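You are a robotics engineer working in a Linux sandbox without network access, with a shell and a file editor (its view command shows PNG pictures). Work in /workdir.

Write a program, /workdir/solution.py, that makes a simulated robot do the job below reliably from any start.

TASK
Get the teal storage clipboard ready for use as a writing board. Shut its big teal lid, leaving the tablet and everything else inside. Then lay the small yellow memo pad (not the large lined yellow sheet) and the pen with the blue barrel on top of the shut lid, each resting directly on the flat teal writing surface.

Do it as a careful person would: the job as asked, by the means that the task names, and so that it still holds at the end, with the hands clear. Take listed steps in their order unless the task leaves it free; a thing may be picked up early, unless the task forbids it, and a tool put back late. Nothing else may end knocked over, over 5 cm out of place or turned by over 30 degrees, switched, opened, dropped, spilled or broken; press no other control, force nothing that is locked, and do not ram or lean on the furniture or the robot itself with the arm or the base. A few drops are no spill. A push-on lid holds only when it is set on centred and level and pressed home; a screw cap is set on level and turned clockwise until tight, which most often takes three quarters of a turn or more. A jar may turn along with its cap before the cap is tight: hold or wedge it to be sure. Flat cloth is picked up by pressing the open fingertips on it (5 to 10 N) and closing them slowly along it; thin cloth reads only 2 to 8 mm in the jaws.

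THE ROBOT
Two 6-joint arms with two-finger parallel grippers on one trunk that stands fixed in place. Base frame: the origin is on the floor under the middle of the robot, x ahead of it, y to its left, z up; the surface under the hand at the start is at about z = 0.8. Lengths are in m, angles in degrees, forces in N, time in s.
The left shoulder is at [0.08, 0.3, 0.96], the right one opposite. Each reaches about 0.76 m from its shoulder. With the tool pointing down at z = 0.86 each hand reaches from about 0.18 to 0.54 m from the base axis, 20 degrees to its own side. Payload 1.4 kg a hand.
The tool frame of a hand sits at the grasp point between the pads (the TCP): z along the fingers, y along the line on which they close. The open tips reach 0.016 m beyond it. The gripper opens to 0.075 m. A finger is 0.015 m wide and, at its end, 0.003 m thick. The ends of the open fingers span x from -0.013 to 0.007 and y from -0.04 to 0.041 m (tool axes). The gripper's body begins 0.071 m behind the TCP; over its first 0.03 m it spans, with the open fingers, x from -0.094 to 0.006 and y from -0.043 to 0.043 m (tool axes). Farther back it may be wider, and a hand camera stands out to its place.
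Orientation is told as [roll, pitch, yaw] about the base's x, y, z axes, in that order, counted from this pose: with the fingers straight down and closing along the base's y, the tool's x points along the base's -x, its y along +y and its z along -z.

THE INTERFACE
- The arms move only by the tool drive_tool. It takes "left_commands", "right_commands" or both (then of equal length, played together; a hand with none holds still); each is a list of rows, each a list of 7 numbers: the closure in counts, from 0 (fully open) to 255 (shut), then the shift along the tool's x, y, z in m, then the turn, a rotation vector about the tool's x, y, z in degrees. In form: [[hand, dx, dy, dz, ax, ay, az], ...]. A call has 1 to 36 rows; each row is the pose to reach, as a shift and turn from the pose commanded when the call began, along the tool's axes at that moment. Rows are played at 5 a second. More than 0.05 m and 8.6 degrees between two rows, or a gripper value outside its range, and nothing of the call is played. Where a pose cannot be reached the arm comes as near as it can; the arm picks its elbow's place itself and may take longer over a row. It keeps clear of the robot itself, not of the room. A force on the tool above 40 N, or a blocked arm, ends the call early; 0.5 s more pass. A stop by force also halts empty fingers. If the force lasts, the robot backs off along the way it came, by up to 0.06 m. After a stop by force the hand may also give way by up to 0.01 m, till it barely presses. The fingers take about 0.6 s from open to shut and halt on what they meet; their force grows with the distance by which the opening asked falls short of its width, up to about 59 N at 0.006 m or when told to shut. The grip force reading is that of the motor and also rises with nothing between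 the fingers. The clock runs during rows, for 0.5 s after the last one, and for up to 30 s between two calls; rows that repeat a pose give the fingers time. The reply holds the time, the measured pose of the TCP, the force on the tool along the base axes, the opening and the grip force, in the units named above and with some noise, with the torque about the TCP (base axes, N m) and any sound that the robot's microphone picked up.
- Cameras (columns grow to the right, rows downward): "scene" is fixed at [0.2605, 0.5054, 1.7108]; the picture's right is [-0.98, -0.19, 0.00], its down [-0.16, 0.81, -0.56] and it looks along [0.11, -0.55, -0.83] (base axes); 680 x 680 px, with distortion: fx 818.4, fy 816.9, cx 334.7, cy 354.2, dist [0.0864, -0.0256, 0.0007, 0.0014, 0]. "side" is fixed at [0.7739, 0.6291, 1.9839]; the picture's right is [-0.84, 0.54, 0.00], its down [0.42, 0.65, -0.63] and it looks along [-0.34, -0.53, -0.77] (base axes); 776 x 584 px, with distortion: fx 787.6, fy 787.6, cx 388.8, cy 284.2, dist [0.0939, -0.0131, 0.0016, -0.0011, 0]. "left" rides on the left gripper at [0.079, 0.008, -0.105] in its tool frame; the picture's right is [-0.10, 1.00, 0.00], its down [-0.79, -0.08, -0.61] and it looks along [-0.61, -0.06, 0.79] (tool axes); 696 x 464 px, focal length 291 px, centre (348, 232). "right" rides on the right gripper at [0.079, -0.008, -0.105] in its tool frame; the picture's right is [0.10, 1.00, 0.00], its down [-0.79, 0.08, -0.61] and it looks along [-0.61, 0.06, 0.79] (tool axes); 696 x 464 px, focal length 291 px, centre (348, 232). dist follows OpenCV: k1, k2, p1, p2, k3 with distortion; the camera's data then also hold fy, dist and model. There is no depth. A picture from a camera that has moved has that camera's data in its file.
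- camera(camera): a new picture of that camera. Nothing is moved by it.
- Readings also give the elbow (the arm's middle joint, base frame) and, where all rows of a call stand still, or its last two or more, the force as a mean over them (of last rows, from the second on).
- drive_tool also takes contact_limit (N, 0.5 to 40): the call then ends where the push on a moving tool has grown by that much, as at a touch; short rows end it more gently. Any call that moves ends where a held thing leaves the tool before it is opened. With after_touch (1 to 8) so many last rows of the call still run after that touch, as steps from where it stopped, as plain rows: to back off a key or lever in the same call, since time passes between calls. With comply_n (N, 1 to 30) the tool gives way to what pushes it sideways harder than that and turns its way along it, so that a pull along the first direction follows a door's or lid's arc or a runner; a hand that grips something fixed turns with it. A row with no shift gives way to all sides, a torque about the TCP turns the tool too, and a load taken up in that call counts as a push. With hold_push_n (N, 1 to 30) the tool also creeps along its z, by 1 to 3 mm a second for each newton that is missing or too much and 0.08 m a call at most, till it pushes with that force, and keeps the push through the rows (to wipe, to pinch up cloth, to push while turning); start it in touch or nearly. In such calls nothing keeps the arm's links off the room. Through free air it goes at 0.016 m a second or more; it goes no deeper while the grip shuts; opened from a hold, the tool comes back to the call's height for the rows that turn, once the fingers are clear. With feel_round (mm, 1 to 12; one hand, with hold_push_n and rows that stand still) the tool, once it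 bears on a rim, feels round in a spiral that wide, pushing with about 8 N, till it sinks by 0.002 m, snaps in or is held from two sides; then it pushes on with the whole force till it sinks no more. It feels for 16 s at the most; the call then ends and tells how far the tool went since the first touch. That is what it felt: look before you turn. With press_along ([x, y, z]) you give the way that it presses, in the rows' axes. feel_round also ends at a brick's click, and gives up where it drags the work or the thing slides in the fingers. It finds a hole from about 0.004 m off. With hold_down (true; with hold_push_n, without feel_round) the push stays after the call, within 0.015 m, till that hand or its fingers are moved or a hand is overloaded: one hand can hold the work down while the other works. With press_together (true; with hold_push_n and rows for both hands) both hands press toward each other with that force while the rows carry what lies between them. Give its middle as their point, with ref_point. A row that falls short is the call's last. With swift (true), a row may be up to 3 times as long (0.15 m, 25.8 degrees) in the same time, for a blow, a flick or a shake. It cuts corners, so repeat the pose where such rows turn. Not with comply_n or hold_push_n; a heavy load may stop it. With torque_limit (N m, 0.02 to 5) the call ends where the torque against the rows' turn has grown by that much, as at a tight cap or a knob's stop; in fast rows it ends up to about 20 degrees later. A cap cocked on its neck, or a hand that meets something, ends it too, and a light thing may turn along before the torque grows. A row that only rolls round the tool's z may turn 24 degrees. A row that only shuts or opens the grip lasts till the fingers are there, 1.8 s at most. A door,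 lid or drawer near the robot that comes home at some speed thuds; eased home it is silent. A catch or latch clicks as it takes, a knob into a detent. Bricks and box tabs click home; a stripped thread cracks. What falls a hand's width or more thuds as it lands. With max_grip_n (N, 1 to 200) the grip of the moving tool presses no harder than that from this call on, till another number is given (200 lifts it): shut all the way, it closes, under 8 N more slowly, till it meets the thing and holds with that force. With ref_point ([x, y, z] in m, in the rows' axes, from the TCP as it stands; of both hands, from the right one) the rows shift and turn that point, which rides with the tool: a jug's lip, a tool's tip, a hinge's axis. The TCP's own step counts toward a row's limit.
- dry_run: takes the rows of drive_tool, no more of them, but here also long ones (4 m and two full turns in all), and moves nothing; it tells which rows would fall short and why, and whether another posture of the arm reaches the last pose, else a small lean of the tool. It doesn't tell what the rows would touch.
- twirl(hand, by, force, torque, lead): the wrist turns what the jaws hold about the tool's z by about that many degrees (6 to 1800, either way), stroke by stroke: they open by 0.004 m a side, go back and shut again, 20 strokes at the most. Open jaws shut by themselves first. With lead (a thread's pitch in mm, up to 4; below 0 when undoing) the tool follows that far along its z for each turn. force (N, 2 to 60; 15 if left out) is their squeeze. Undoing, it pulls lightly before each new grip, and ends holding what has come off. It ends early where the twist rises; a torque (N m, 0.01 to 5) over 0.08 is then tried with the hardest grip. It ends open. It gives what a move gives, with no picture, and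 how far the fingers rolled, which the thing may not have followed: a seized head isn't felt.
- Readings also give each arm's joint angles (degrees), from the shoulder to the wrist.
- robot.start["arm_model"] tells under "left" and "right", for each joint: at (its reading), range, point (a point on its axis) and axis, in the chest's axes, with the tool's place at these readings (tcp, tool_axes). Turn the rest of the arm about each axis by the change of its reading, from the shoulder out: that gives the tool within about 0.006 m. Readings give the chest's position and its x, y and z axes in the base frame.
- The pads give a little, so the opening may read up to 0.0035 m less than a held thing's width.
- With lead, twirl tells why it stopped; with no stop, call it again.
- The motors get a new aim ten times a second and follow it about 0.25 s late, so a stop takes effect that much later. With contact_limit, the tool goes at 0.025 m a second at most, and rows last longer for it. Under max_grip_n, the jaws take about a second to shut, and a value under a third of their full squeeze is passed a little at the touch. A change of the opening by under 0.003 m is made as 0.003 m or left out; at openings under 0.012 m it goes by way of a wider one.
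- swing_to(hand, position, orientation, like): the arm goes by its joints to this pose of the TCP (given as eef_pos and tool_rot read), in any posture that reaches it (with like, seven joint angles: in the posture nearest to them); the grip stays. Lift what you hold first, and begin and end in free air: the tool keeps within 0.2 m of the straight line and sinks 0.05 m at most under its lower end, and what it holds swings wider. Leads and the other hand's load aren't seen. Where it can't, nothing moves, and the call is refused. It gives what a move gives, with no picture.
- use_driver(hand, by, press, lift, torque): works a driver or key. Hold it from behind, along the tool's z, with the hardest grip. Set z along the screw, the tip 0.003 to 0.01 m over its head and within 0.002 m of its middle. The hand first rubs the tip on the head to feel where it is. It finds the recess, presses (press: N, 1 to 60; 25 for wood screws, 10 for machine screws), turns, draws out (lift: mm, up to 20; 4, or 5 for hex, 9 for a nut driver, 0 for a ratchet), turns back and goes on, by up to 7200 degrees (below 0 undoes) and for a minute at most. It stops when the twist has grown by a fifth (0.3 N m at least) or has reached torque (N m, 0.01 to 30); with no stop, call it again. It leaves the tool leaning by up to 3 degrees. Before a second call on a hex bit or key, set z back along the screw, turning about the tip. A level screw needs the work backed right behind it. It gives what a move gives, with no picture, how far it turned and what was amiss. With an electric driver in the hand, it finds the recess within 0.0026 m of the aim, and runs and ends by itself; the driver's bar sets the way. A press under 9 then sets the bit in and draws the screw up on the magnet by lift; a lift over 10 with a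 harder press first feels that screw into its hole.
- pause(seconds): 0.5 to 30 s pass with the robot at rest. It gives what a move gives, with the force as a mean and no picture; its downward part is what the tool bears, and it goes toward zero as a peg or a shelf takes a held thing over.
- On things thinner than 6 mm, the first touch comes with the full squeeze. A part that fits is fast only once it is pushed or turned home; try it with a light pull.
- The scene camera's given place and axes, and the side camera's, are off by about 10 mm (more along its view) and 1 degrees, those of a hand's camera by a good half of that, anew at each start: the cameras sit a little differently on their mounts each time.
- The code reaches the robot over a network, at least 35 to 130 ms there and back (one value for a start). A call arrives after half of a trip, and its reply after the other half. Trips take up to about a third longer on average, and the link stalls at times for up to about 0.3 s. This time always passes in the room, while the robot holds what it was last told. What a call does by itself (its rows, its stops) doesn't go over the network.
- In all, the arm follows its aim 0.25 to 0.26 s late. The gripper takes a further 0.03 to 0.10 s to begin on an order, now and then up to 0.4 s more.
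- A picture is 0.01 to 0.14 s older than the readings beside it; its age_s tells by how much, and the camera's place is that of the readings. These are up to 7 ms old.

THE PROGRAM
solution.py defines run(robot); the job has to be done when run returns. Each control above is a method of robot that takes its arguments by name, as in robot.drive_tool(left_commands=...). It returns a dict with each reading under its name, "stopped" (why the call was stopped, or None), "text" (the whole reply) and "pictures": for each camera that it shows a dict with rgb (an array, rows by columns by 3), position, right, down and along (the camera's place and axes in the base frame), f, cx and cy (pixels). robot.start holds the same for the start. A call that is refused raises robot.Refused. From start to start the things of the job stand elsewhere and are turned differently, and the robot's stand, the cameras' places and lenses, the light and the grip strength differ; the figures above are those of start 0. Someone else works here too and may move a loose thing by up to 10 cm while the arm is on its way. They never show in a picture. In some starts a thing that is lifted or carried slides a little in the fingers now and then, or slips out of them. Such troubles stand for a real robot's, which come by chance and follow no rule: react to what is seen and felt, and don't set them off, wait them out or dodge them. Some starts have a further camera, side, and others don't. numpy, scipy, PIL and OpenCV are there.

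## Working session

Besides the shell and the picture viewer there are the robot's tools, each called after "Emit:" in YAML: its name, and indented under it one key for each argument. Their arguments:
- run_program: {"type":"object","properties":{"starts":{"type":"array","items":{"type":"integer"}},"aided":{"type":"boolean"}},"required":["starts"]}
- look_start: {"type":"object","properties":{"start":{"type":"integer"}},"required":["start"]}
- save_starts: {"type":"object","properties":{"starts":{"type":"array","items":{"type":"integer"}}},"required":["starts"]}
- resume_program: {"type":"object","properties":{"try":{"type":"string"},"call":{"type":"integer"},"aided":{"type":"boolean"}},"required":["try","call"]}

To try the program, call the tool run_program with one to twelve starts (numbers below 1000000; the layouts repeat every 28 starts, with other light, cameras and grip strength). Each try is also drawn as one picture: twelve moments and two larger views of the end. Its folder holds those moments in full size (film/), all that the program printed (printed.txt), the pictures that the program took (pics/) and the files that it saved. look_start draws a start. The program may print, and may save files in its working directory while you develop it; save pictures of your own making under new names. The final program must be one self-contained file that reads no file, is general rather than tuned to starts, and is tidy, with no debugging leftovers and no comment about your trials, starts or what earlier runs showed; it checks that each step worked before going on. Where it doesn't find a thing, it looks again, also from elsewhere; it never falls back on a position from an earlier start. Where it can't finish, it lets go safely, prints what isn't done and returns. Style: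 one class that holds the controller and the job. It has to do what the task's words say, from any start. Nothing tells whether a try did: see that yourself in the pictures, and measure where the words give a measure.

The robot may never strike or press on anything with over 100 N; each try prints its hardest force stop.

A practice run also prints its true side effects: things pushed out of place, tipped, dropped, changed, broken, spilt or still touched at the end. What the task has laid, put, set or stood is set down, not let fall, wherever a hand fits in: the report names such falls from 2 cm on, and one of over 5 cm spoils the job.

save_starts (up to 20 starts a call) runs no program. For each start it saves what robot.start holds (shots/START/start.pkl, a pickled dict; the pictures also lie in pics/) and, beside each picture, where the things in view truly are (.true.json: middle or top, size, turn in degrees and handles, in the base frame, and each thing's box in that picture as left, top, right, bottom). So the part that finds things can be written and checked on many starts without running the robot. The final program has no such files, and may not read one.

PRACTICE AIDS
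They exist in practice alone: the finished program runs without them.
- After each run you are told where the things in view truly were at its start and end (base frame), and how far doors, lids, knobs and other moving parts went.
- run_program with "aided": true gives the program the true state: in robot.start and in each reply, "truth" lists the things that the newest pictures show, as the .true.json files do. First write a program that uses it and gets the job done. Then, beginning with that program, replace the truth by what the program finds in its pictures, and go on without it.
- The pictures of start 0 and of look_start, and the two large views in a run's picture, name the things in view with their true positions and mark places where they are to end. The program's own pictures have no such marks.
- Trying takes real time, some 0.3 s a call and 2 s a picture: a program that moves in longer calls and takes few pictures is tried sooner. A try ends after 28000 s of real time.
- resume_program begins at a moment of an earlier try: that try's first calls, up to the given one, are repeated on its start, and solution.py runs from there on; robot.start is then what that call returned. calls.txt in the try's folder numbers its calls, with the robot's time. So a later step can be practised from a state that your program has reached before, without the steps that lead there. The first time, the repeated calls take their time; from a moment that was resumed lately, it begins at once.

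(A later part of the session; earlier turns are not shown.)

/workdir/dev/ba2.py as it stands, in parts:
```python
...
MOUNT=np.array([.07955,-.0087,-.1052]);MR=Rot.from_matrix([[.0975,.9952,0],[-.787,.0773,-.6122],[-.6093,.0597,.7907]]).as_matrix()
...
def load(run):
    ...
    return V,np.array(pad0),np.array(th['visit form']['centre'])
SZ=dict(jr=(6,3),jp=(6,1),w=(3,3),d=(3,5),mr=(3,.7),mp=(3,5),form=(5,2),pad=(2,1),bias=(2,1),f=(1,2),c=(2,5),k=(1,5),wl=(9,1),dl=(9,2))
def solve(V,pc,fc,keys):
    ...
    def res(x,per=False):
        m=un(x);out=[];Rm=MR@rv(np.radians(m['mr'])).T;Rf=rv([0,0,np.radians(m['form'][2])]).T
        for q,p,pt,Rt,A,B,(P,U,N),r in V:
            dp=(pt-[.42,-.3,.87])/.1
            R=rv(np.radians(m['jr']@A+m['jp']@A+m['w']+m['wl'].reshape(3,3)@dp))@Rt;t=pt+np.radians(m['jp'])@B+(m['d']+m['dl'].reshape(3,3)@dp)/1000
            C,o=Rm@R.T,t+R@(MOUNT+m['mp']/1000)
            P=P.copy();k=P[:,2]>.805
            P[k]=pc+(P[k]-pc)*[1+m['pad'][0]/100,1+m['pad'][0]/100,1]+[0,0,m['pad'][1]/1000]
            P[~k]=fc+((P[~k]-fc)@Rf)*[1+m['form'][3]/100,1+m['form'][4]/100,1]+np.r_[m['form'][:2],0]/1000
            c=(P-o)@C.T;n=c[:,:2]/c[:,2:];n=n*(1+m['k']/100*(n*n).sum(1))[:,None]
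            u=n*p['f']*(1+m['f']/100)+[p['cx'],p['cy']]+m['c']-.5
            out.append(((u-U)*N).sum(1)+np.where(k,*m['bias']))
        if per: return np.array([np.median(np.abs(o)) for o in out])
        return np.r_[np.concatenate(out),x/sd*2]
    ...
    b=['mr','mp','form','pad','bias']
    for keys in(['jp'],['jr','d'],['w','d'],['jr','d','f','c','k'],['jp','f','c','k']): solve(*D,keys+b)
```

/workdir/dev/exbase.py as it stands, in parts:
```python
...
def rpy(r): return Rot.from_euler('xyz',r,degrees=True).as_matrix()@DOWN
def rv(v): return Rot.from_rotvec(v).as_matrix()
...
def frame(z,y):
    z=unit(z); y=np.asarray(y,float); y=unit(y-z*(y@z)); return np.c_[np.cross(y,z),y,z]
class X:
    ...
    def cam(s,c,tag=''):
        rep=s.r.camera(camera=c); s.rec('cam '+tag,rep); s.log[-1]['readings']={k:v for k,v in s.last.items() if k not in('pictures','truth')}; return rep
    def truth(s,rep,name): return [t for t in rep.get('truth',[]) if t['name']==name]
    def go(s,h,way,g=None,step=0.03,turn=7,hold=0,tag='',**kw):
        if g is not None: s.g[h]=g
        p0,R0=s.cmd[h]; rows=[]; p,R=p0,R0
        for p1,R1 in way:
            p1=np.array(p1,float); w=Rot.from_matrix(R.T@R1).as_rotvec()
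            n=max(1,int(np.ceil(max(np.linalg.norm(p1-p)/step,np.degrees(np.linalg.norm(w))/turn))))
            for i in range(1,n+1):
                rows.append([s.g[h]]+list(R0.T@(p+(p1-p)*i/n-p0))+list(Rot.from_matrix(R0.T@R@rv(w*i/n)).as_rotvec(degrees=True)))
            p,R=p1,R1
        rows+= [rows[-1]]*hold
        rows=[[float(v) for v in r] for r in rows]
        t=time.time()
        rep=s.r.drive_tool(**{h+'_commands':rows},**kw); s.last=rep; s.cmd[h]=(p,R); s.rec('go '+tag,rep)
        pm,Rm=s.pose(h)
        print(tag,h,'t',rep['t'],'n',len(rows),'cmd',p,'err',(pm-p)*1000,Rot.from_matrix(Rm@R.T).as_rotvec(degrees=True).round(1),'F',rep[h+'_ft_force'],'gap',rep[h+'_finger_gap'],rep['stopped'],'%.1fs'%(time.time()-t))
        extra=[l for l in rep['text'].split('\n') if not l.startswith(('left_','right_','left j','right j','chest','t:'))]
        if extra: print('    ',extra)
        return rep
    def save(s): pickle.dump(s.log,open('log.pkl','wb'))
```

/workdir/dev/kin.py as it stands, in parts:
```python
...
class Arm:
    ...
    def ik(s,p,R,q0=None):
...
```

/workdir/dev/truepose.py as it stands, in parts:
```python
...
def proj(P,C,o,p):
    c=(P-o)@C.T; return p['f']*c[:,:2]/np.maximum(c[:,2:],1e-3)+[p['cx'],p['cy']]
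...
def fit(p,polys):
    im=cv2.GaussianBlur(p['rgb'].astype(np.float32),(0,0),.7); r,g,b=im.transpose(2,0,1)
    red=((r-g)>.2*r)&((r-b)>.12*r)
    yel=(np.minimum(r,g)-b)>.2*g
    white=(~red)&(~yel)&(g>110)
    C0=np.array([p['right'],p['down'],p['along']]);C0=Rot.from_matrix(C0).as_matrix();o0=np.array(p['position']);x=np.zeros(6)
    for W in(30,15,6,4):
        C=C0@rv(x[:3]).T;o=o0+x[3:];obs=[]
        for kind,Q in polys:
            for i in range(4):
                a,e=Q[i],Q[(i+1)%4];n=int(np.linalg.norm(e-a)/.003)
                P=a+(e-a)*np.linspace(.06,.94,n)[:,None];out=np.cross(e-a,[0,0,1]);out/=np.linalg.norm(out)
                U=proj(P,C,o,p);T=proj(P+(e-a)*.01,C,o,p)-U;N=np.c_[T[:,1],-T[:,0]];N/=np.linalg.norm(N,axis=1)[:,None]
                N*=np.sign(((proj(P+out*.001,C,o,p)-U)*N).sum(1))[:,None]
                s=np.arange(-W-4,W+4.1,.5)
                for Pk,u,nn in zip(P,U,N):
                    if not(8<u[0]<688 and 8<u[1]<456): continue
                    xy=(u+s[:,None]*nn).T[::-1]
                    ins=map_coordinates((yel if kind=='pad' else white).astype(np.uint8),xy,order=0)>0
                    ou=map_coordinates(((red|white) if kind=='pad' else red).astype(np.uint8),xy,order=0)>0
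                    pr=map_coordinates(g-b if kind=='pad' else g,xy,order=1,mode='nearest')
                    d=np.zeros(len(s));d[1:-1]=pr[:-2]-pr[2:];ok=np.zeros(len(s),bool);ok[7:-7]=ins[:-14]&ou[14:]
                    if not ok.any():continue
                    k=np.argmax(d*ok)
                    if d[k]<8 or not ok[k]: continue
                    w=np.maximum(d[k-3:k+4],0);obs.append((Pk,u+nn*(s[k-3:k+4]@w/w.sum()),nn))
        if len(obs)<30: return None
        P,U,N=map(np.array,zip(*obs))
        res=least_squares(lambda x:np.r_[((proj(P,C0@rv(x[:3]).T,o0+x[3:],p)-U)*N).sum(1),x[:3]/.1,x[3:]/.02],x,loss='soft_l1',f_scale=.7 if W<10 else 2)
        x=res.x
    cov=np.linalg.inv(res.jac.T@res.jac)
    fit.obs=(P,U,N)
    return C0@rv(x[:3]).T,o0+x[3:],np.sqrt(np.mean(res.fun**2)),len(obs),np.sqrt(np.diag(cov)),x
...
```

View /workdir/dev/m0.png

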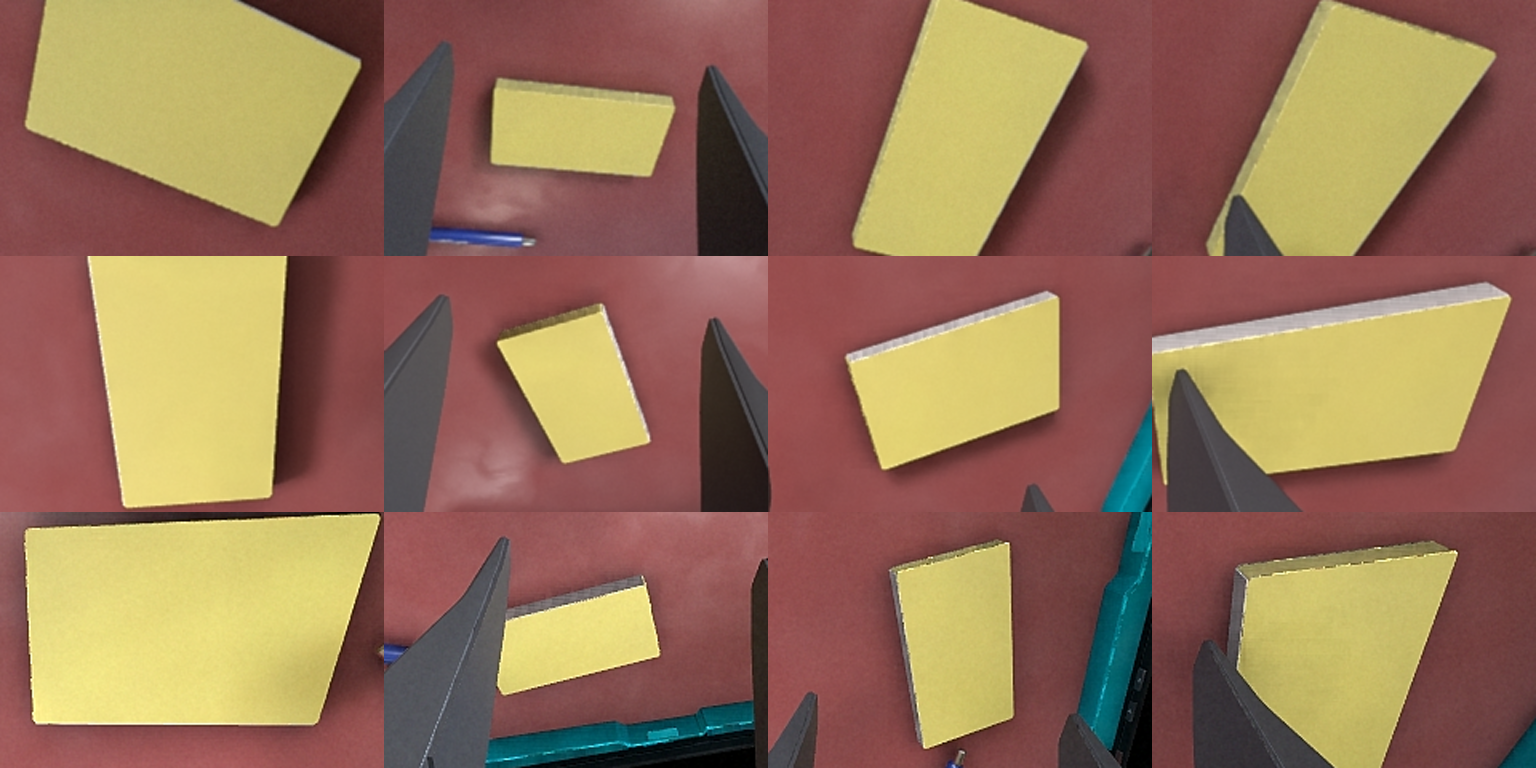

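```bash
cd /workdir; python3 - <<'E'
s=open('dev/truepose.py').read()
s=s.replace("                U=proj(P,C,o,p);T=","                if kind=='pad' and i!=2 and (o-a)@out>0: P=P-[0,0,.009]\n                P=P+[0,0,1e-7*(kind=='pad')]\n                U=proj(P,C,o,p);T=")
s=s.replace("obs.append((Pk,u+nn*(s[k-3:k+4]@w/w.sum()),nn))","obs.append((Pk,u+nn*(s[k-3:k+4]@w/w.sum()),nn,kind=='pad'))").replace("P,U,N=map(np.array,zip(*obs))","P,U,N,K=map(np.array,zip(*obs))").replace("fit.obs=(P,U,N)","fit.obs=(P,U,N,K)")
s=s.replace("g-b if kind=='pad' else g,xy","yy if kind=='pad' else g,xy").replace("    white=(~red)","    yy=np.minimum(g-b,200*(g-b)/(g+10))\n    white=(~red)")
open('dev/truepose.py','w').write(s)
s=open('dev/ba2.py').read()
s=s.replace("(P,U,N),r in V","(P,U,N,k),r in V").replace("P=P.copy();k=P[:,2]>.805","P=P.copy()").replace("in(['jp'],['jr','d'],['w','d'],['jr','d','f','c','k'],['jp','f','c','k'])","in(['jp'],['jr','d'],['jp','d'])").replace("jp=(6,1)","jp=(6,3)")
open('dev/ba2.py','w').write(s)
E
rm runs/*/V.pkl; python3 dev/ba2.py runs/003_start0 runs/003_start6 > dev/o1.txt & python3 dev/ba2.py runs/003_start8 runs/003_start9 > dev/o2.txt; wait; cat dev/o1.txt dev/o2.txt | tr -s ' '
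```

```text
runs/003_start0
 cost 3001 med 0.94 max 3.18 jp=[-0.9 -1.4 1.1 0.1 -1.1 2.6] mr=[0.3 0.5 0. ] mp=[-2.1 5.7 3.8] form=[-2.7 -4.9 -1. 4.3 4.5] pad=[ 5.7 -1.9] bias=[-1.4 -2.2]
 cost 2945 med 1.06 max 3.00 jr=[ 0.5 0.7 0.7 0.7 -0.8 3. ] d=[ 2.2 -2. 3. ] mr=[ 0.4 -0.6 -0. ] mp=[2. 8.2 5. ] form=[ 1.1 -4.7 0.3 2.4 3.7] pad=[ 2.3 -1. ] bias=[-0.5 -1.3]
 cost 1909 med 0.60 max 1.71 jp=[-0.3 -0.9 2.3 0.5 -1. 2.6] d=[12.7 -4.2 3.6] mr=[ 0.3 -0.4 -0. ] mp=[0.6 5.4 1.2] form=[-1.3 -4.4 -0.2 2.4 2.7] pad=[ 4. -1.] bias=[-0.9 -0.6]
runs/003_start6
 cost 1576 med 0.69 max 2.72 jp=[ 0.7 -0.9 0.9 -0. 1.5 -2.6] mr=[ 0.2 0.6 -0.2] mp=[-2.2 11. 2.8] form=[ 1.2 -5.6 -0.1 1.5 2.5] pad=[ 3.1 -0.6] bias=[-0.1 -0.4]
 cost 1622 med 0.78 max 1.92 jr=[ 1.7 0.3 0.3 0.3 2.4 -1.5] d=[-0.7 4. 0.4] mr=[-0.3 0.6 -0.1] mp=[-2.1 6.2 3.8] form=[-1.7 -3. -0.3 0.4 0.9] pad=[ 3.4 -2.1] bias=[-1.1 1.1]
 cost 1067 med 0.50 max 1.51 jp=[ 0.7 -0.3 0.9 1. 1.8 -11.4] d=[8.2 2. 1. ] mr=[-0.1 0. 8.4] mp=[-3.3 28.6 2.5] form=[-0.7 -5.3 0.3 2. 2.3] pad=[ 2.4 -0.9] bias=[-0.4 0.3]
runs/003_start8
 cost 4475 med 1.32 max 4.29 jp=[-0.7 1.3 -4.6 6.5 -0.2 6.2] mr=[-0.2 1.3 -0. ] mp=[ 2.4 -12.3 11.1] form=[-10.2 -5.8 -2. 4.4 1.8] pad=[7.1 2.1] bias=[-1.5 -1.4]
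 cost 4232 med 1.17 max 4.50 jr=[ 2.2 1.6 1.6 1.6 -0.2 3.3] d=[-0.3 -7. 16. ] mr=[0.1 0.4 4.9] mp=[12.1 0.2 9.8] form=[ -7.8 -16.5 -0.8 6.3 3.2] pad=[7.2 0.9] bias=[-0.2 1.6]
 cost 3168 med 0.75 max 2.80 jp=[ 0.8 0.7 -3.9 8.2 -0. 2.1] d=[ 15.2 -10.8 -7.9] mr=[-0.2 0.3 3.8] mp=[ 6.1 -3.5 9.1] form=[-2.4 -5.6 0.1 2.3 1.1] pad=[2.4 0.8] bias=[-0.1 0.1]
runs/003_start9
 cost 2098 med 0.82 max 5.53 jp=[-0.3 -0.5 0.2 0.8 0.1 4.7] mr=[ 0.9 0.8 -3.2] mp=[-7.2 -0.2 -1.3] form=[-0.6 -4.6 -0.4 3.4 4. ] pad=[ 3.2 -0.2] bias=[-0.5 -2.2]
 cost 1908 med 0.73 max 4.13 jr=[1. 0.8 0.8 0.8 0.5 2.5] d=[ 0.9 -1.2 1.2] mr=[ 0.7 -0.2 -0.2] mp=[-2.3 6.4 -1. ] form=[ 0.7 -4.4 0.1 1.9 2.5] pad=[2.9 0.5] bias=[-0.8 -0.3]
 cost 1094 med 0.53 max 1.10 jp=[-0.1 -0.1 0.9 1.7 0.2 1.3] d=[12.1 -1.3 0.7] mr=[ 0.8 -0.2 -0.1] mp=[-3. 5.9 -3. ] form=[-0.2 -3.7 0.2 1.4 1.7] pad=[ 2.3 -0.1] bias=[-0.5 0.2]
```

```bash
cd /workdir; cat > dev/ba3.py <<'E'
from ba2 import *
from scipy.sparse import lil_matrix
SZ=dict(jp=(6,3),d=(3,20),mr=(3,.4),mp=(3,5),form=(5,1),pad=(2,1),bias=(2,1),flex=(3,3),f=(1,1))
def solve(V,pc,fc,keys,arm,nz):
    def un(x):
        o={k:np.zeros(n) for k,(n,s) in SZ.items()};i=0
        for k in keys: o[k]=x[i:i+SZ[k][0]];i+=SZ[k][0]
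        o['n']=x[i:].reshape(-1,6)
        return o
    sd=np.concatenate([[SZ[k][1]]*SZ[k][0] for k in keys]+[[nz]*6*len(V)])
    def pose(m,q,B,n):
        lever=-B[1:4,2]-np.array([.33,.2,-.04])
        return arm.fk(q+np.insert(m['jp']+n+np.r_[0,m['flex']*lever,0,0],2,0))
    F0=[arm.fk(v[0]) for v in V]
    def one(m,i):
        q,p,pt,Rt,A,B,(P,U,N,k),r=V[i];Rm=MR@rv(np.radians(m['mr'])).T;Rf=rv([0,0,np.radians(m['form'][2])]).T
        p1,R1=pose(m,q,B,m['n'][i]);p0,R0=F0[i]
        R=R1@R0.T@Rt;t=pt+p1-p0+m['d']/1000
        C,o=Rm@R.T,t+R@(MOUNT+m['mp']/1000)
        P=P.copy()
        P[k]=pc+(P[k]-pc)*[1+m['pad'][0]/100,1+m['pad'][0]/100,1]+[0,0,m['pad'][1]/1000]
        P[~k]=fc+((P[~k]-fc)@Rf)*[1+m['form'][3]/100,1+m['form'][4]/100,1]+np.r_[m['form'][:2],0]/1000
        c=(P-o)@C.T;n=c[:,:2]/c[:,2:]
        u=n*p['f']*(1+m['f']/100)+[p['cx'],p['cy']]-.5
        return ((u-U)*N).sum(1)+np.where(k,*m['bias'])
    x=np.zeros(len(sd));ng=len(sd)-6*len(V)
    for it in range(8):
        H=np.diag(1/sd**2);g=x/sd**2;cost=0;med=[]
        for i in range(len(V)):
            r=one(un(x),i);idx=list(range(ng))+list(range(ng+6*i,ng+6*i+6));J=[]
            for j in idx:
                y=x.copy();y[j]+=1e-4;J.append((one(un(y),i)-r)/1e-4)
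            J=np.array(J).T;s=.5 if it>2 else 5;w=1/(1+(r/s)**2)
            H[np.ix_(idx,idx)]+=J.T@(J*w[:,None]);g[idx]+=J.T@(w*r);med.append(np.median(abs(r)))
        x-=np.linalg.solve(H,g)
    m=un(x);print('  med %.2f max %.2f'%(np.median(med),max(med)),*[f'{k}={m[k].round(1)}' for k in keys],'nsd',m['n'].std(0))
    return m,pose
for run in sys.argv[1:]:
    D=pickle.load(open(run+'/V.pkl','rb'));print(run);arm=Arm(pickle.load(open(run+'/log.pkl','rb'))[0],'right')
    b=['jp','d','mr','mp','form','pad','bias']
    solve(*D,b,arm,.1)
    m,pose=solve(*D,b+['flex'],arm,.1)
    print('   tcp err',*[((pose(m,v[0],v[5],0)[0]-arm.fk(v[0])[0])*1000+m['d']).round(0) for v in D[0]])
    if run[-1]=='6': print(m['n'].T)
E
python3 dev/ba3.py runs/003_start0 runs/003_start6 > dev/o1.txt & python3 dev/ba3.py runs/003_start8 runs/003_start9 > dev/o2.txt; wait; cat dev/o1.txt dev/o2.txt | tr -s ' '
```

```text
runs/003_start0
 med 0.11 max 0.23 jp=[-0.6 -0.5 1. 1.4 -0.9 2.5] d=[ 9.6 -0.3 -1.6] mr=[ 0.1 -0.4 -0. ] mp=[-1. 4.3 2.3] form=[-1.7 -0.4 -0.3 -0. 0.2] pad=[ 1.5 -0.6] bias=[-0.8 0.4] nsd [0.12 0.05 0.05 0.05 0.06 0.03]
 med 0.11 max 0.24 jp=[-0.6 -0.7 1.2 1.2 -1. 2.5] d=[10.4 -0.5 -0.3] mr=[ 0.1 -0.3 -0. ] mp=[-1.2 4.2 3.9] form=[-1.8 -0.1 -0.3 -0.2 0. ] pad=[ 1.4 -0.7] bias=[-0.8 0.4] flex=[0.9 0.7 2.5] nsd [0.11 0.04 0.03 0.03 0.06 0.03]
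 tcp err [-0. 1. 0.] [ 0. 1. -1.] [ 0. 2. -1.] [-1. 1. -4.] [-1. 1. -3.] [0. 1. 1.] [1. 2. 1.] [2. 1. 0.] [1. 2. 1.] [0. 1. 0.] [-2. 1. -1.] [-3. -0. -2.] [-2. 1. -1.] [0. 1. 0.] [-1. 3. 0.] [-0. 3. -1.] [1. 3. 2.] [-0. 0. -1.] [-2. 2. -4.] [-0. 2. 1.] [-0. 2. 1.]
runs/003_start6
 med 0.11 max 0.16 jp=[ 0.6 0.3 -0.1 1.2 1.8 -3. ] d=[ 5.3 4. -1. ] mr=[-0.1 -0. -0.2] mp=[-1.9 9.8 3.9] form=[ 0.5 -0.8 0.2 0.1 0.2] pad=[ 1. -0.4] bias=[-0.6 0.5] nsd [0.1 0.05 0.04 0.06 0.05 0.04]
 med 0.11 max 0.17 jp=[ 0.6 0.4 -0.2 1.2 1.8 -3. ] d=[4.9 4. 0.8] mr=[-0.1 -0. -0.2] mp=[-1.8 9.8 5.4] form=[ 0.5 -0.8 0.2 0.2 0.2] pad=[ 1. -0.3] bias=[-0.6 0.4] flex=[-0.3 1.7 1.9] nsd [0.1 0.05 0.03 0.04 0.05 0.04]
 tcp err [1. 0. 0.] [ 0. 1. -1.] [ 0. 2. -1.] [ 1. 1. -0.] [-1. 2. -1.] [-3. 3. -2.] [-1. 2. -1.] [ 0. 1. -0.] [2. 1. 1.] [3. 3. 0.] [2. 1. 1.] [ 0. 1. -0.] [ 1. -0. 1.] [ 1. -0. 1.] [ 0. 2. -2.] [2. 1. 3.] [-1. 1. -3.] [0. 1. 0.] [0. 1. 0.]
[[ 0. -0.05 0.06 -0.17 0.05 0.03 -0.05 -0.17 -0.18 0.1 -0.08 0.11 0.07 0.07 0.03 -0.13 0.06 0.12 0.11]
 [ 0.01 -0.01 -0.01 0.06 0.01 -0. -0.05 -0. 0.07 0.07 0.03 -0.03 0.04 -0.04 0.02 0.04 -0.02 -0.05 -0.12]
 [ 0. 0.03 0. -0.01 0.02 -0.03 -0.06 0.03 0.03 0.04 -0. 0. 0.01 -0.04 -0.05 -0. 0. -0.01 0.02]
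 [-0.01 0.05 0.02 -0.06 0.01 0.01 -0.02 0.04 -0. -0.01 -0.02 0.01 -0. -0.01 -0.09 -0.05 -0.02 0.01 0.12]
 [ 0.04 0.04 -0.07 0.01 -0.03 0.05 0.01 0.06 0.04 -0.02 0.04 -0.02 0.02 0.03 0.07 -0.08 -0.02 -0.09 -0.09]
 [-0.01 0.02 0.01 0.04 -0.05 -0.07 0.01 0.07 0.06 0.04 0.02 -0.04 -0.04 -0.02 -0.04 -0.01 -0.04 0.03 0.02]]
runs/003_start8
 med 0.13 max 0.36 jp=[ 0.4 0.5 -3.3 7.8 0.3 5.2] d=[ 16.3 -4.6 -14.8] mr=[-0.3 0.3 0.3] mp=[ 3.5 -11.4 6.4] form=[-1. -0.8 -0. 0.1 -0.4] pad=[ 0.4 -0.5] bias=[-0.2 0.5] nsd [0.18 0.08 0.09 0.12 0.07 0.06]
 med 0.14 max 0.33 jp=[ 0.4 0.5 -3.4 7.8 0.3 5.2] d=[ 16.4 -4.4 -13.8] mr=[-0.2 0.3 0.3] mp=[ 3.7 -11.4 7.9] form=[-1. -0.8 -0. 0.2 -0.4] pad=[ 0.4 -0.4] bias=[-0.2 0.5] flex=[-0.4 1.4 3.6] nsd [0.17 0.08 0.08 0.1 0.08 0.06]
 tcp err [1. 1. 2.] [-6. 2. -1.] [-1. 2. 3.] [3. 2. 2.] [ 4. 0. -1.] [2. 3. 2.] [-1. 2. 2.] [-3. 1. 2.] [-4. -2. 0.] [-4. 1. 2.] [-2. 2. 2.] [3. 2. 3.] [1. 2. 3.] [-0. 4. 5.] [0. 1. 2.] [-1. 2. -6.] [1. 2. 2.] [1. 3. 2.]
runs/003_start9
 med 0.10 max 0.13 jp=[-0.1 0.1 -0.2 2.3 0.5 1.2] d=[ 8.8 1.6 -3.4] mr=[ 0.4 -0.1 -0. ] mp=[-4.5 4.5 -0.8] form=[ 0.2 -0.3 0.1 -0.1 0. ] pad=[ 0.9 -0.2] bias=[-0.5 0.6] nsd [0.12 0.03 0.04 0.05 0.05 0.04]
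 med 0.10 max 0.13 jp=[-0.1 0. -0.2 2.3 0.5 1.2] d=[ 9. 1.8 -1.7] mr=[ 0.5 -0.1 -0. ] mp=[-4.4 4.4 1. ] form=[ 0.2 -0.1 0.1 -0.2 -0.1] pad=[ 0.9 -0.2] bias=[-0.5 0.6] flex=[0. 1.3 2.8] nsd [0.11 0.03 0.03 0.03 0.06 0.04]
 tcp err [0. 1. 0.] [-0. 1. -1.] [-1. 2. -1.] [-2. 1. -4.] [0. 1. 1.] [1. 2. 0.] [ 1. 2. -0.] [0. 1. 0.] [-1. 1. 0.] [-2. 0. -1.] [-1. 1. 0.] [0. 1. 0.] [0. 1. 1.] [0. 2. 1.] [1. 2. 1.] [1. 0. 1.] [-2. 1. -4.] [0. 1. 0.] [0. 2. 0.]
```

```bash
cd /workdir; cat > dev/lidreach.py <<'E'
from kin import *
from exbase import frame
np.set_printoptions(precision=2,suppress=True,linewidth=200)
st=pickle.load(open('shots/0/start.pkl','rb'));a=Arm(st,'right')
def pose(pv,th,bx,gam,beta,r):
    t=np.radians(th);u=np.array([0,-np.cos(t),np.sin(t)]);n=np.array([0,np.sin(t),np.cos(t)]);g=np.radians(gam);b=np.radians(beta)
    z=(-u*np.cos(g)+n*np.sin(g))*np.cos(b)+np.array([1,0,0])*np.sin(b)
    return pv+[bx,0,0]+r*u,frame(z,n*np.cos(g)+u*np.sin(g))
def margin(q): return np.delete(np.minimum(q-a.rng[:,0],a.rng[:,1]-q),2).min()
for dx in(0,.05,.1,.15):
  for dy in(-.05,0,.05):
    pv=np.array([.373+dx,.121+dy,.817]);best=[]
    for bx in(-.09,-.06):
      for g0 in(25,35,45):
        for beta in(15,25,35):
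            q=a.at;M=[];Q=[]
            for th,gam,r in[(91,g0,.30),(91,g0,.215),(70,g0-15,.215),(40,g0/2-20,.22),(10,-25,.225),(10,-25,.28)]:
                q,e=a.ik(*pose(pv,th,bx,gam,beta,r),q);M.append(margin(q) if e<1e-3 else -e*1000);Q.append(q)
            best.append((round(min(M)),bx,g0,beta,Q))
    print(dx,dy,' '.join('%s/%d/%d:%d'%(b[1],b[2],b[3],b[0]) for b in best if b[0]>3))
    if dy==0 and dx==.05: print(np.array([b for b in best if b[1:4]==(-.09,35,25)][0][4]).round(0))
E
python3 dev/lidreach.py
```

```text
0 -0.05 -0.09/25/15:6 -0.09/25/25:11 -0.09/35/15:22 -0.09/35/25:11 -0.09/45/15:22 -0.09/45/25:11 -0.06/25/25:14 -0.06/25/35:8 -0.06/35/15:21 -0.06/35/25:18 -0.06/35/35:8 -0.06/45/15:29 -0.06/45/25:18 -0.06/45/35:8
0 0 -0.09/25/25:6 -0.09/35/15:20 -0.09/35/25:11 -0.09/45/15:20 -0.09/45/25:11 -0.06/25/35:9 -0.06/35/15:16 -0.06/35/25:17 -0.06/35/35:9 -0.06/45/15:27 -0.06/45/25:17 -0.06/45/35:9
0 0.05 -0.09/35/25:11 -0.09/45/15:21 -0.09/45/25:11 -0.06/35/25:15 -0.06/35/35:10 -0.06/45/15:28 -0.06/45/25:18 -0.06/45/35:10
0.05 -0.05 -0.09/25/25:12 -0.09/25/35:12 -0.09/35/15:19 -0.09/35/25:22 -0.09/35/35:12 -0.09/45/15:33 -0.09/45/25:22 -0.09/45/35:12 -0.06/25/25:7 -0.06/25/35:19 -0.06/35/15:14 -0.06/35/25:28 -0.06/35/35:19 -0.06/45/15:33 -0.06/45/25:29 -0.06/45/35:19
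0.05 0 -0.09/25/35:13 -0.09/35/15:11 -0.09/35/25:22 -0.09/35/35:13 -0.09/45/15:32 -0.09/45/25:22 -0.09/45/35:13 -0.06/25/35:6 -0.06/35/25:21 -0.06/35/35:20 -0.06/45/15:31 -0.06/45/25:29 -0.06/45/35:20
[[ 54.  27.   0.  49.  63.  92.  61.]
 [ 54.  20.   0.  80.  39.  92.  61.]
 [ 45.   4.   0. 105.  25.  83.  57.]
 [ 28.  -7.   0. 134.   5.  67.  49.]
 [ 14.  10.   0. 153. -32.  52.  45.]
 [  2.   6.   0. 152. -18.  43.  33.]]
0.05 0.05 -0.09/35/35:14 -0.09/45/15:28 -0.09/45/25:22 -0.09/45/35:14 -0.06/35/35:21 -0.06/45/25:29 -0.06/45/35:21
0.1 -0.05 -0.09/25/35:21 -0.09/35/15:8 -0.09/35/25:26 -0.09/35/35:24 -0.09/45/15:31 -0.09/45/25:34 -0.09/45/35:24 -0.06/25/35:17 -0.06/35/25:21 -0.06/35/35:31 -0.06/45/15:26 -0.06/45/25:36 -0.06/45/35:31
0.1 0 -0.09/35/25:15 -0.09/35/35:24 -0.09/45/15:27 -0.09/45/25:34 -0.09/45/35:24 -0.06/35/35:28 -0.06/45/25:36 -0.06/45/35:32
0.1 0.05 -0.09/45/25:32 -0.09/45/35:25 -0.06/45/35:32
0.15 -0.05 -0.09/35/25:13 -0.09/35/35:34 -0.09/45/15:19 -0.09/45/25:36 -0.09/45/35:36 -0.06/35/35:29 -0.06/45/25:32 -0.06/45/35:41
0.15 0 -0.09/35/35:20 -0.09/45/25:31 -0.09/45/35:36 -0.06/45/35:41
0.15 0.05 -0.09/45/35:28
```

```bash
cd /workdir; cat dev/exbase.py | sed 's/        print(tag,h/        s.out(tag,h/; s/if extra: print(/if extra: s.out(/' > solution.py; sed -n '/^class Arm/,/^if __name__/p' dev/kin.py | head -n -1 >> solution.py; cat >> solution.py <<'E'
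def out(s,*a): print(*a,file=open('out.txt','a'))
X.out=out
def lidpose(pv,th,bx,gam,beta,r):
    t=np.radians(th);u=np.array([0,-np.cos(t),np.sin(t)]);n=np.array([0,np.sin(t),np.cos(t)]);g=np.radians(gam);b=np.radians(beta)
    z=(-u*np.cos(g)+n*np.sin(g))*np.cos(b)+np.array([1,0,0])*np.sin(b)
    return pv+[bx,0,0]+r*u,frame(z,n*np.cos(g)+u*np.sin(g))
def run(robot):
    x=X(robot);arm=Arm(robot.start,'right');H='right'
    def margin(q): return np.delete(np.minimum(q-arm.rng[:,0],arm.rng[:,1]-q),2).min()
    def state(c='side'):
        rep=x.cam(c); x.out('    ',[(t['name'],t.get('now'),t['centre'],t.get('yaw'),t.get('tilt')) for t in rep['truth'] if t['name'] in('teal clipboard lid','teal storage clipboard','memo pad','blue ballpoint pen')]); return rep
    try:
        pv=np.array(x.truth(robot.start,'teal clipboard lid')[0]['pivot'])-[.025,0,0]
        x.go('left',[((.36,.40,.93),rpy([0,0,15]))],tag='aside')
        x.go(H,[((.32,-.28,1.01),rpy([0,0,0]))],hold=1,tag='P1'); x.cam(H,'P1')
        x.go(H,[((.50,-.28,.98),rpy([0,-15,0]))],hold=1,tag='P2'); x.cam(H,'P2')
        x.go(H,[((.42,-.12,1.05),rpy([0,-40,55]))],hold=1,tag='P3'); x.cam(H,'P3')
        L=lambda th,g,r: lidpose(pv,th,-.085,g,25,r)
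        x.go(H,[L(75,35,.32),L(91,42,.31)],hold=1,tag='P4'); x.cam(H,'P4'); state()
        x.go(H,[L(91,42,.215)],step=.015,hold=1,tag='in'); x.cam(H,'in'); state()
        for a in[(72,26,.215),(55,12,.218),(40,0,.22),(25,-12,.225),(14,-22,.228),(12,-22,.25),(12,-22,.285)]:
            x.go(H,[L(*a)],step=.012,tag='a%d'%a[0]); x.cam(H,'arc'); state()
        c=pv+[0,-.1235,0];c[2]=.8
        x.go(H,[(c+[0,-.17,.17],rpy([0,-10,45]))],hold=1,tag='P5'); x.cam(H,'P5'); state()
        R=rpy([0,0,35]);p=c+[0,-.1,.044]
        x.go(H,[(p+[0,0,.03],R)],g=255,tag='over'); x.cam(H,'over')
        for d in[0,.006,.012,.02,.03,.04,.05,.06]:
            rep=x.go(H,[(p-[0,0,d],R)],step=.006,hold=2,tag='press')
            if 'click' in rep['text'] or rep['right_ft_force'][2]>27: break
        state()
        x.go(H,[(p+[0,0,.06],R)],tag='up'); x.go(H,[((.42,-.25,.97),rpy([0,0,0]))],g=0,tag='P6'); x.cam(H,'P6')
        for name,spot,g in(('memo pad',(-.055,-.03),0),('blue ballpoint pen',(.055,0),130)):
            rep=state(); t=[t for t in x.truth(rep,name) if t['centre'][2]<.806][0]
            p=np.array(t['centre']);p[2]=.8;best=None
            for flip in(0,180):
                for lean in(0,10,20,30,-10):
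                    for roll in(0,5,-5,10,-10,15,-15,20,-20):
                        R=rpy([roll,-lean,t['yaw']+flip]);q,e=arm.ik(p-.016*R[:,2],R);q2,e2=arm.ik(p-.016*R[:,2]+[0,0,.06],R,q)
                        if max(e,e2)<1e-3 and min(margin(q),margin(q2))>4 and q2[3]>22:
                            cost=abs(lean)+3*abs(roll)+.1*abs(q[6])
                            if best is None or cost<best[0]: best=(cost,R,lean,roll,q)
            R=best[1];x.out(name,best[2:]);p=p-.016*R[:,2]
            x.go(H,[(p+[0,0,.06],R)],g=g,tag='hover'); x.cam(H,'hover')
            x.go(H,[(p+[0,0,.03],R)],step=.01,hold=1,tag='low'); rep=x.cam(H,'low')
            t2=x.truth(rep,name)
            if not t2 or np.linalg.norm(np.array(t2[0]['centre'])-t['centre'])>.005: x.out('moved',t2); x.go(H,[(p+[0,0,.06],R),((.42,-.25,.97),rpy([0,0,0]))],g=0,tag='P6'); continue
            lag=x.cmd[H][0]-x.pose(H)[0]
            x.go(H,[(p+lag+[0,0,.015],R)],step=.005,hold=1,tag='low2');lag=x.cmd[H][0]-x.pose(H)[0]
            x.go(H,[(p+lag-[0,0,.007],R)],step=.005,hold=1,tag='down'); x.out('   at',x.pose(H)[0]-p); x.cam(H,'down')
            x.go(H,[(p+lag+[0,0,.003],R)],tag='ease')
            rep=x.go(H,[x.cmd[H]],g=255,hold=3,tag='grip',max_grip_n=20); x.out('   at',x.pose(H)[0]-p,rep['right_gripper_force']); x.cam(H,'grip')
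            x.go(H,[(p+[0,0,.055],R)],step=.012,tag='lift'); x.cam(H,'lift'); state()
            az=np.arctan2(p[1]+.3,p[0]-.06);g2=c+[*spot,.028];R=rv([0,0,np.arctan2(g2[1]+.3,g2[0]-.06)-az])@R;p=g2-.016*R[:,2]
            x.go(H,[(p+[0,0,.027],R)],step=.02,tag='carry'); x.cam(H,'carry')
            x.go(H,[(p-[0,0,.012],R)],step=.005,hold=1,tag='set'); x.cam(H,'set'); state()
            x.go(H,[(p,R)],tag='ease')
            x.go(H,[x.cmd[H]],g=g,hold=2,tag='open')
            x.go(H,[(p+[0,0,.06],R)],step=.012,tag='lift'); x.cam(H,'left'); state()
            x.go(H,[((.42,-.25,.97),rpy([0,0,0]))],g=0,tag='P6')
        x.cam('scene')
    finally: x.save()
E
```

```text
(no output)
```

Emit:
run_program:
  starts: [0,2,11]
  aided: true

```text
start 0: the program ran to its end; ended at 93 s after 98 calls; force stops 0; side effects: none; picture: runs/004_start0/film.png
truly, at the start (base frame, m): teal clipboard lid middle [0.399, 0.132, 0.941], turned to 91.0 degrees (shut 0.0, open 110.0); memo pad middle [0.422, -0.275, 0.804], turned 168.0 degrees; teal clipboard writing board top [0.385, 0.134, 0.941], turned 89.0 degrees; blue ballpoint pen middle [0.531, -0.188, 0.805], turned -12.0 degrees; blue pen button middle [0.463, -0.174, 0.805], slid to -0.0 (shut 0.0, open 0.005); visit form middle [0.395, -0.492, 0.8], its own corners [[0.259, -0.379, 0.8], [0.252, -0.595, 0.801], [0.531, -0.605, 0.8], [0.538, -0.389, 0.8]], 100% lying open; teal clipboard clip middle [0.521, 0.135, 0.941], turned to -0.0 degrees (shut 0.0, open 50.0); tablet volume-down key middle [0.457, -0.094, 0.812], slid to -0.0 (shut 0.0, open 0.001); tablet volume-up key middle [0.479, -0.094, 0.812], slid to -0.0 (shut 0.0, open 0.001); teal clipboard latch middle [0.375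, 0.121, 1.063], turned to -0.0 degrees (shut 0.0, open 30.0); tablet power key middle [0.517, -0.094, 0.812], slid to -0.0 (shut 0.0, open 0.001); lab request pad middle [0.375, 0.565, 0.805], turned -84.0 degrees; memo pad middle [0.263, -0.059, 0.807], turned -91.0 degrees; tablet middle [0.42, -0.002, 0.81], turned -90.0 degrees; teal storage clipboard middle [0.371, -0.002, 0.814], turned -91.0 degrees; pen pot middle [0.665, 0.47, 0.849], turned -90.0 degrees
truly, at the end (base frame, m): teal clipboard lid middle [0.396, -0.003, 0.826], turned to -0.0 degrees (shut 0.0, open 110.0); memo pad middle [0.32, -0.042, 0.832], turned -151.0 degrees; teal clipboard writing board top [0.383, -0.003, 0.828], turned -91.0 degrees; blue ballpoint pen middle [0.43, -0.011, 0.836], turned 10.0 degrees; teal clipboard latch middle [0.371, -0.125, 0.812], turned to -0.0 degrees (shut 0.0, open 30.0); lab request pad middle [0.375, 0.565, 0.805], turned -84.0 degrees; blue pen button middle [0.362, -0.024, 0.84], slid to -0.0 (shut 0.0, open 0.005); visit form middle [0.395, -0.492, 0.8], its own corners [[0.259, -0.379, 0.8], [0.252, -0.595, 0.801], [0.531, -0.605, 0.8], [0.538, -0.389, 0.8]], 100% lying open; teal clipboard clip middle [0.518, -0.005, 0.831], turned to -0.0 degrees (shut 0.0, open 50.0); teal storage clipboard middle [0.371, -0.002, 0.814], turned -91.0 degrees; pen pot middle [0.665, 0.47, 0.849], turned -90.0 degrees; rubber stamp middle [0.58, 0.635, 0.839], turned -82.0 degrees; touch stylus middle [0.201, -0.021, 0.807], turned 88.0 degrees; black ballpoint pen middle [0.22, -0.01, 0.808], turned -90.0 degrees; teal clipboard pen flap middle [0.208, 0.001, 0.825], turned to -0.0 degrees (shut 0.0, open 91.0); black pen button middle [0.219, 0.059, 0.808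], slid to -0.0 (shut 0.0, open 0.005)
truly, parts that move: teal clipboard lid turns from 0 (shut) to 110 (open) degrees: 91 at the start, -0 to 91.1 on the way, -0 at the end; blue pen button slides from 0 (shut) to 5 (open) mm: -0 at the start, -0 to -0 on the way, -0 at the end; teal clipboard clip turns from 0 (shut) to 50 (open) degrees: -0 at the start, -0 to -0 on the way, -0 at the end; tablet volume-down key slides from 0 (shut) to 1 (open) mm: -0 at the start, -0 to -0 on the way, -0 at the end; tablet volume-up key slides from 0 (shut) to 1 (open) mm: -0 at the start, -0 to -0 on the way, -0 at the end; teal clipboard latch turns from 0 (shut) to 30 (open) degrees: -0 at the start, -0 to 7.1 on the way, -0 at the end; tablet power key slides from 0 (shut) to 1 (open) mm: -0 at the start, -0 to -0 on the way, -0 at the end; teal clipboard pen flap turns from 0 (shut) to 91 (open) degrees: -0 at the start, -0 to -0 on the way, -0 at the end

start 2: the program ran to its end; ended at 97 s after 98 calls; force stops 0; side effects: none; picture: runs/004_start2/film.png
truly, at the start (base frame, m): teal clipboard lid middle [0.449, 0.182, 0.941], turned to 91.0 degrees (shut 0.0, open 110.0); memo pad middle [0.474, -0.157, 0.804], turned -12.0 degrees; teal clipboard writing board top [0.435, 0.184, 0.941], turned 89.0 degrees; blue ballpoint pen middle [0.555, -0.27, 0.805], turned 33.0 degrees; blue pen button middle [0.497, -0.309, 0.805], slid to -0.0 (shut 0.0, open 0.005); visit form middle [0.445, -0.442, 0.8], its own corners [[0.309, -0.329, 0.8], [0.302, -0.545, 0.801], [0.581, -0.555, 0.8], [0.588, -0.339, 0.8]], 100% lying open; teal clipboard clip middle [0.571, 0.185, 0.941], turned to -0.0 degrees (shut 0.0, open 50.0); teal clipboard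 latch middle [0.425, 0.171, 1.063], turned to -0.0 degrees (shut 0.0, open 30.0); teal storage clipboard middle [0.421, 0.048, 0.814], turned -91.0 degrees; tablet middle [0.47, 0.048, 0.81], turned -90.0 degrees; tablet volume-down key middle [0.507, -0.044, 0.812], slid to -0.0 (shut 0.0, open 0.001); teal clipboard pen flap middle [0.258, 0.05, 0.825], turned to -0.0 degrees (shut 0.0, open 91.0); tablet volume-up key middle [0.529, -0.044, 0.812], slid to -0.0 (shut 0.0, open 0.001); black ballpoint pen middle [0.27, 0.039, 0.808], turned -90.0 degrees; memo pad middle [0.313, -0.009, 0.807], turned -91.0 degrees; tablet power key middle [0.567, -0.044, 0.812], slid to -0.0 (shut 0.0, open 0.001)
truly, at the end (base frame, m): teal clipboard lid middle [0.446, 0.047, 0.826], turned to -0.0 degrees (shut 0.0, open 110.0); memo pad middle [0.37, 0.023, 0.832], turned 15.0 degrees; teal clipboard writing board top [0.433, 0.048, 0.828], turned -91.0 degrees; blue ballpoint pen middle [0.495, -0.027, 0.833], turned 61.0 degrees; visit form middle [0.445, -0.442, 0.8], its own corners [[0.309, -0.329, 0.8], [0.302, -0.545, 0.801], [0.581, -0.555, 0.8], [0.588, -0.339, 0.8]], 100% lying open; lab request pad middle [0.425, 0.615, 0.805], turned -84.0 degrees; blue pen button middle [0.461, -0.088, 0.833], slid to -0.0 (shut 0.0, open 0.005); teal clipboard latch middle [0.421, -0.074, 0.812], turned to -0.0 degrees (shut 0.0, open 30.0); teal storage clipboard middle [0.421, 0.048, 0.814], turned -91.0 degrees; teal clipboard pen flap middle [0.258, 0.051, 0.825], turned to -0.0 degrees (shut 0.0, open 91.0); black ballpoint pen middle [0.27, 0.04, 0.808], turned -90.0 degrees; pen pot middle [0.715, 0.52, 0.849], turned -90.0 degrees; touch stylus middle [0.251, 0.029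, 0.807], turned 88.0 degrees; rubber stamp middle [0.63, 0.685, 0.839], turned -82.0 degrees; teal clipboard clip middle [0.568, 0.045, 0.831], turned to -0.0 degrees (shut 0.0, open 50.0); lined note sheet middle [0.44, -0.702, 0.8], its own corners [[0.295, -0.602, 0.801], [0.306, -0.817, 0.8], [0.585, -0.803, 0.8], [0.574, -0.587, 0.8]], 100% lying open
truly, parts that move: teal clipboard lid turns from 0 (shut) to 110 (open) degrees: 91 at the start, -0 to 91 on the way, -0 at the end; blue pen button slides from 0 (shut) to 5 (open) mm: -0 at the start, -0 to -0 on the way, -0 at the end; teal clipboard clip turns from 0 (shut) to 50 (open) degrees: -0 at the start, -0 to -0 on the way, -0 at the end; teal clipboard latch turns from 0 (shut) to 30 (open) degrees: -0 at the start, -0 to 8.1 on the way, -0 at the end; tablet volume-down key slides from 0 (shut) to 1 (open) mm: -0 at the start, -0 to -0 on the way, -0 at the end; teal clipboard pen flap turns from 0 (shut) to 91 (open) degrees: -0 at the start, -0 to -0 on the way, -0 at the end; tablet volume-up key slides from 0 (shut) to 1 (open) mm: -0 at the start, -0 to -0 on the way, -0 at the end; tablet power key slides from 0 (shut) to 1 (open) mm: -0 at the start, -0 to -0 on the way, -0 at the end

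start 11: the program ran to its end; ended at 103 s after 98 calls; force stops 0; side effects: none; picture: runs/004_start11/film.png
truly, at the start (base frame, m): teal clipboard lid middle [0.449, 0.132, 0.941], turned to 91.0 degrees (shut 0.0, open 110.0); memo pad middle [0.319, -0.241, 0.804], turned 109.0 degrees; teal clipboard writing board top [0.435, 0.134, 0.941], turned 89.0 degrees; blue ballpoint pen middle [0.631, -0.271, 0.805], turned -110.0 degrees; visit form middle [0.445, -0.492, 0.8], its own corners [[0.309, -0.379, 0.8], [0.302, -0.595, 0.801], [0.581, -0.605, 0.8], [0.588, -0.389, 0.8]], 100% lying open; teal clipboard clip middle [0.571, 0.135, 0.941], turned to -0.0 degrees (shut 0.0, open 50.0); tablet volume-down key middle [0.507, -0.094, 0.812], slid to -0.0 (shut 0.0, open 0.001); teal clipboard latch middle [0.425, 0.121, 1.063], turned to -0.0 degrees (shut 0.0, open 30.0); memo pad middle [0.313, -0.059, 0.807], turned -91.0 degrees; tablet power key middle [0.567, -0.094, 0.812], slid to -0.0 (shut 0.0, open 0.001); lab request pad middle [0.425, 0.565, 0.805], turned -84.0 degrees; blue pen button middle [0.654, -0.205, 0.805], slid to -0.0 (shut 0.0, open 0.005); teal storage clipboard middle [0.421, -0.002, 0.814], turned -91.0 degrees; tablet middle [0.47, -0.002, 0.81], turned -90.0 degrees; touch stylus middle [0.251, -0.021, 0.807], turned 88.0 degrees; black ballpoint pen middle [0.27, -0.011, 0.808], turned -90.0 degrees
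truly, at the end (base frame, m): teal clipboard lid middle [0.446, -0.003, 0.826], turned to -0.0 degrees (shut 0.0, open 110.0); memo pad middle [0.37, -0.025, 0.832], turned 138.0 degrees; teal clipboard writing board top [0.433, -0.003, 0.828], turned -91.0 degrees; blue ballpoint pen middle [0.478, 0.002, 0.833], turned -78.0 degrees; teal clipboard latch middle [0.421, -0.125, 0.812], turned to -0.0 degrees (shut 0.0, open 30.0); lab request pad middle [0.425, 0.565, 0.805], turned -84.0 degrees; teal storage clipboard middle [0.421, -0.002, 0.814], turned -91.0 degrees; visit form middle [0.445, -0.492, 0.8], its own corners [[0.309, -0.379, 0.8], [0.302, -0.595, 0.801], [0.581, -0.605, 0.8], [0.588, -0.389, 0.8]], 100% lying open; teal clipboard clip middle [0.568, -0.005, 0.831], turned to -0.0 degrees (shut 0.0, open 50.0); touch stylus middle [0.251, -0.021, 0.807], turned 88.0 degrees; black ballpoint pen middle [0.27, -0.01, 0.808], turned -90.0 degrees; teal clipboard pen flap middle [0.258, 0.001, 0.825], turned to -0.0 degrees (shut 0.0, open 91.0); blue pen button middle [0.462, 0.07, 0.833], slid to -0.0 (shut 0.0, open 0.005); screen cloth middle [0.392, 0.74, 0.801], its own corners [[0.312, 0.815, 0.801], [0.319, 0.67, 0.801], [0.464, 0.67, 0.801], [0.457, 0.814, 0.801]], 100% lying open; pen pot middle [0.715, 0.47, 0.849], turned -90.0 degrees; rubber stamp middle [0.63, 0.635, 0.839], turned -82.0 degrees
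truly, parts that move: teal clipboard lid turns from 0 (shut) to 110 (open) degrees: 91 at the start, -0 to 91 on the way, -0 at the end; teal clipboard clip turns from 0 (shut) to 50 (open) degrees: -0 at the start, -0 to -0 on the way, -0 at the end; tablet volume-down key slides from 0 (shut) to 1 (open) mm: -0 at the start, -0 to -0 on the way, -0 at the end; teal clipboard latch turns from 0 (shut) to 30 (open) degrees: -0 at the start, -0 to 6.5 on the way, -0 at the end; tablet power key slides from 0 (shut) to 1 (open) mm: -0 at the start, -0 to -0 on the way, -0 at the end; blue pen button slides from 0 (shut) to 5 (open) mm: -0 at the start, -0 to -0 on the way, -0 at the end; teal clipboard pen flap turns from 0 (shut) to 91 (open) degrees: -0 at the start, -0 to -0 on the way, -0 at the end; tablet volume-up key slides from 0 (shut) to 1 (open) mm: -0 at the start, -0 to -0 on the way, -0 at the end
```

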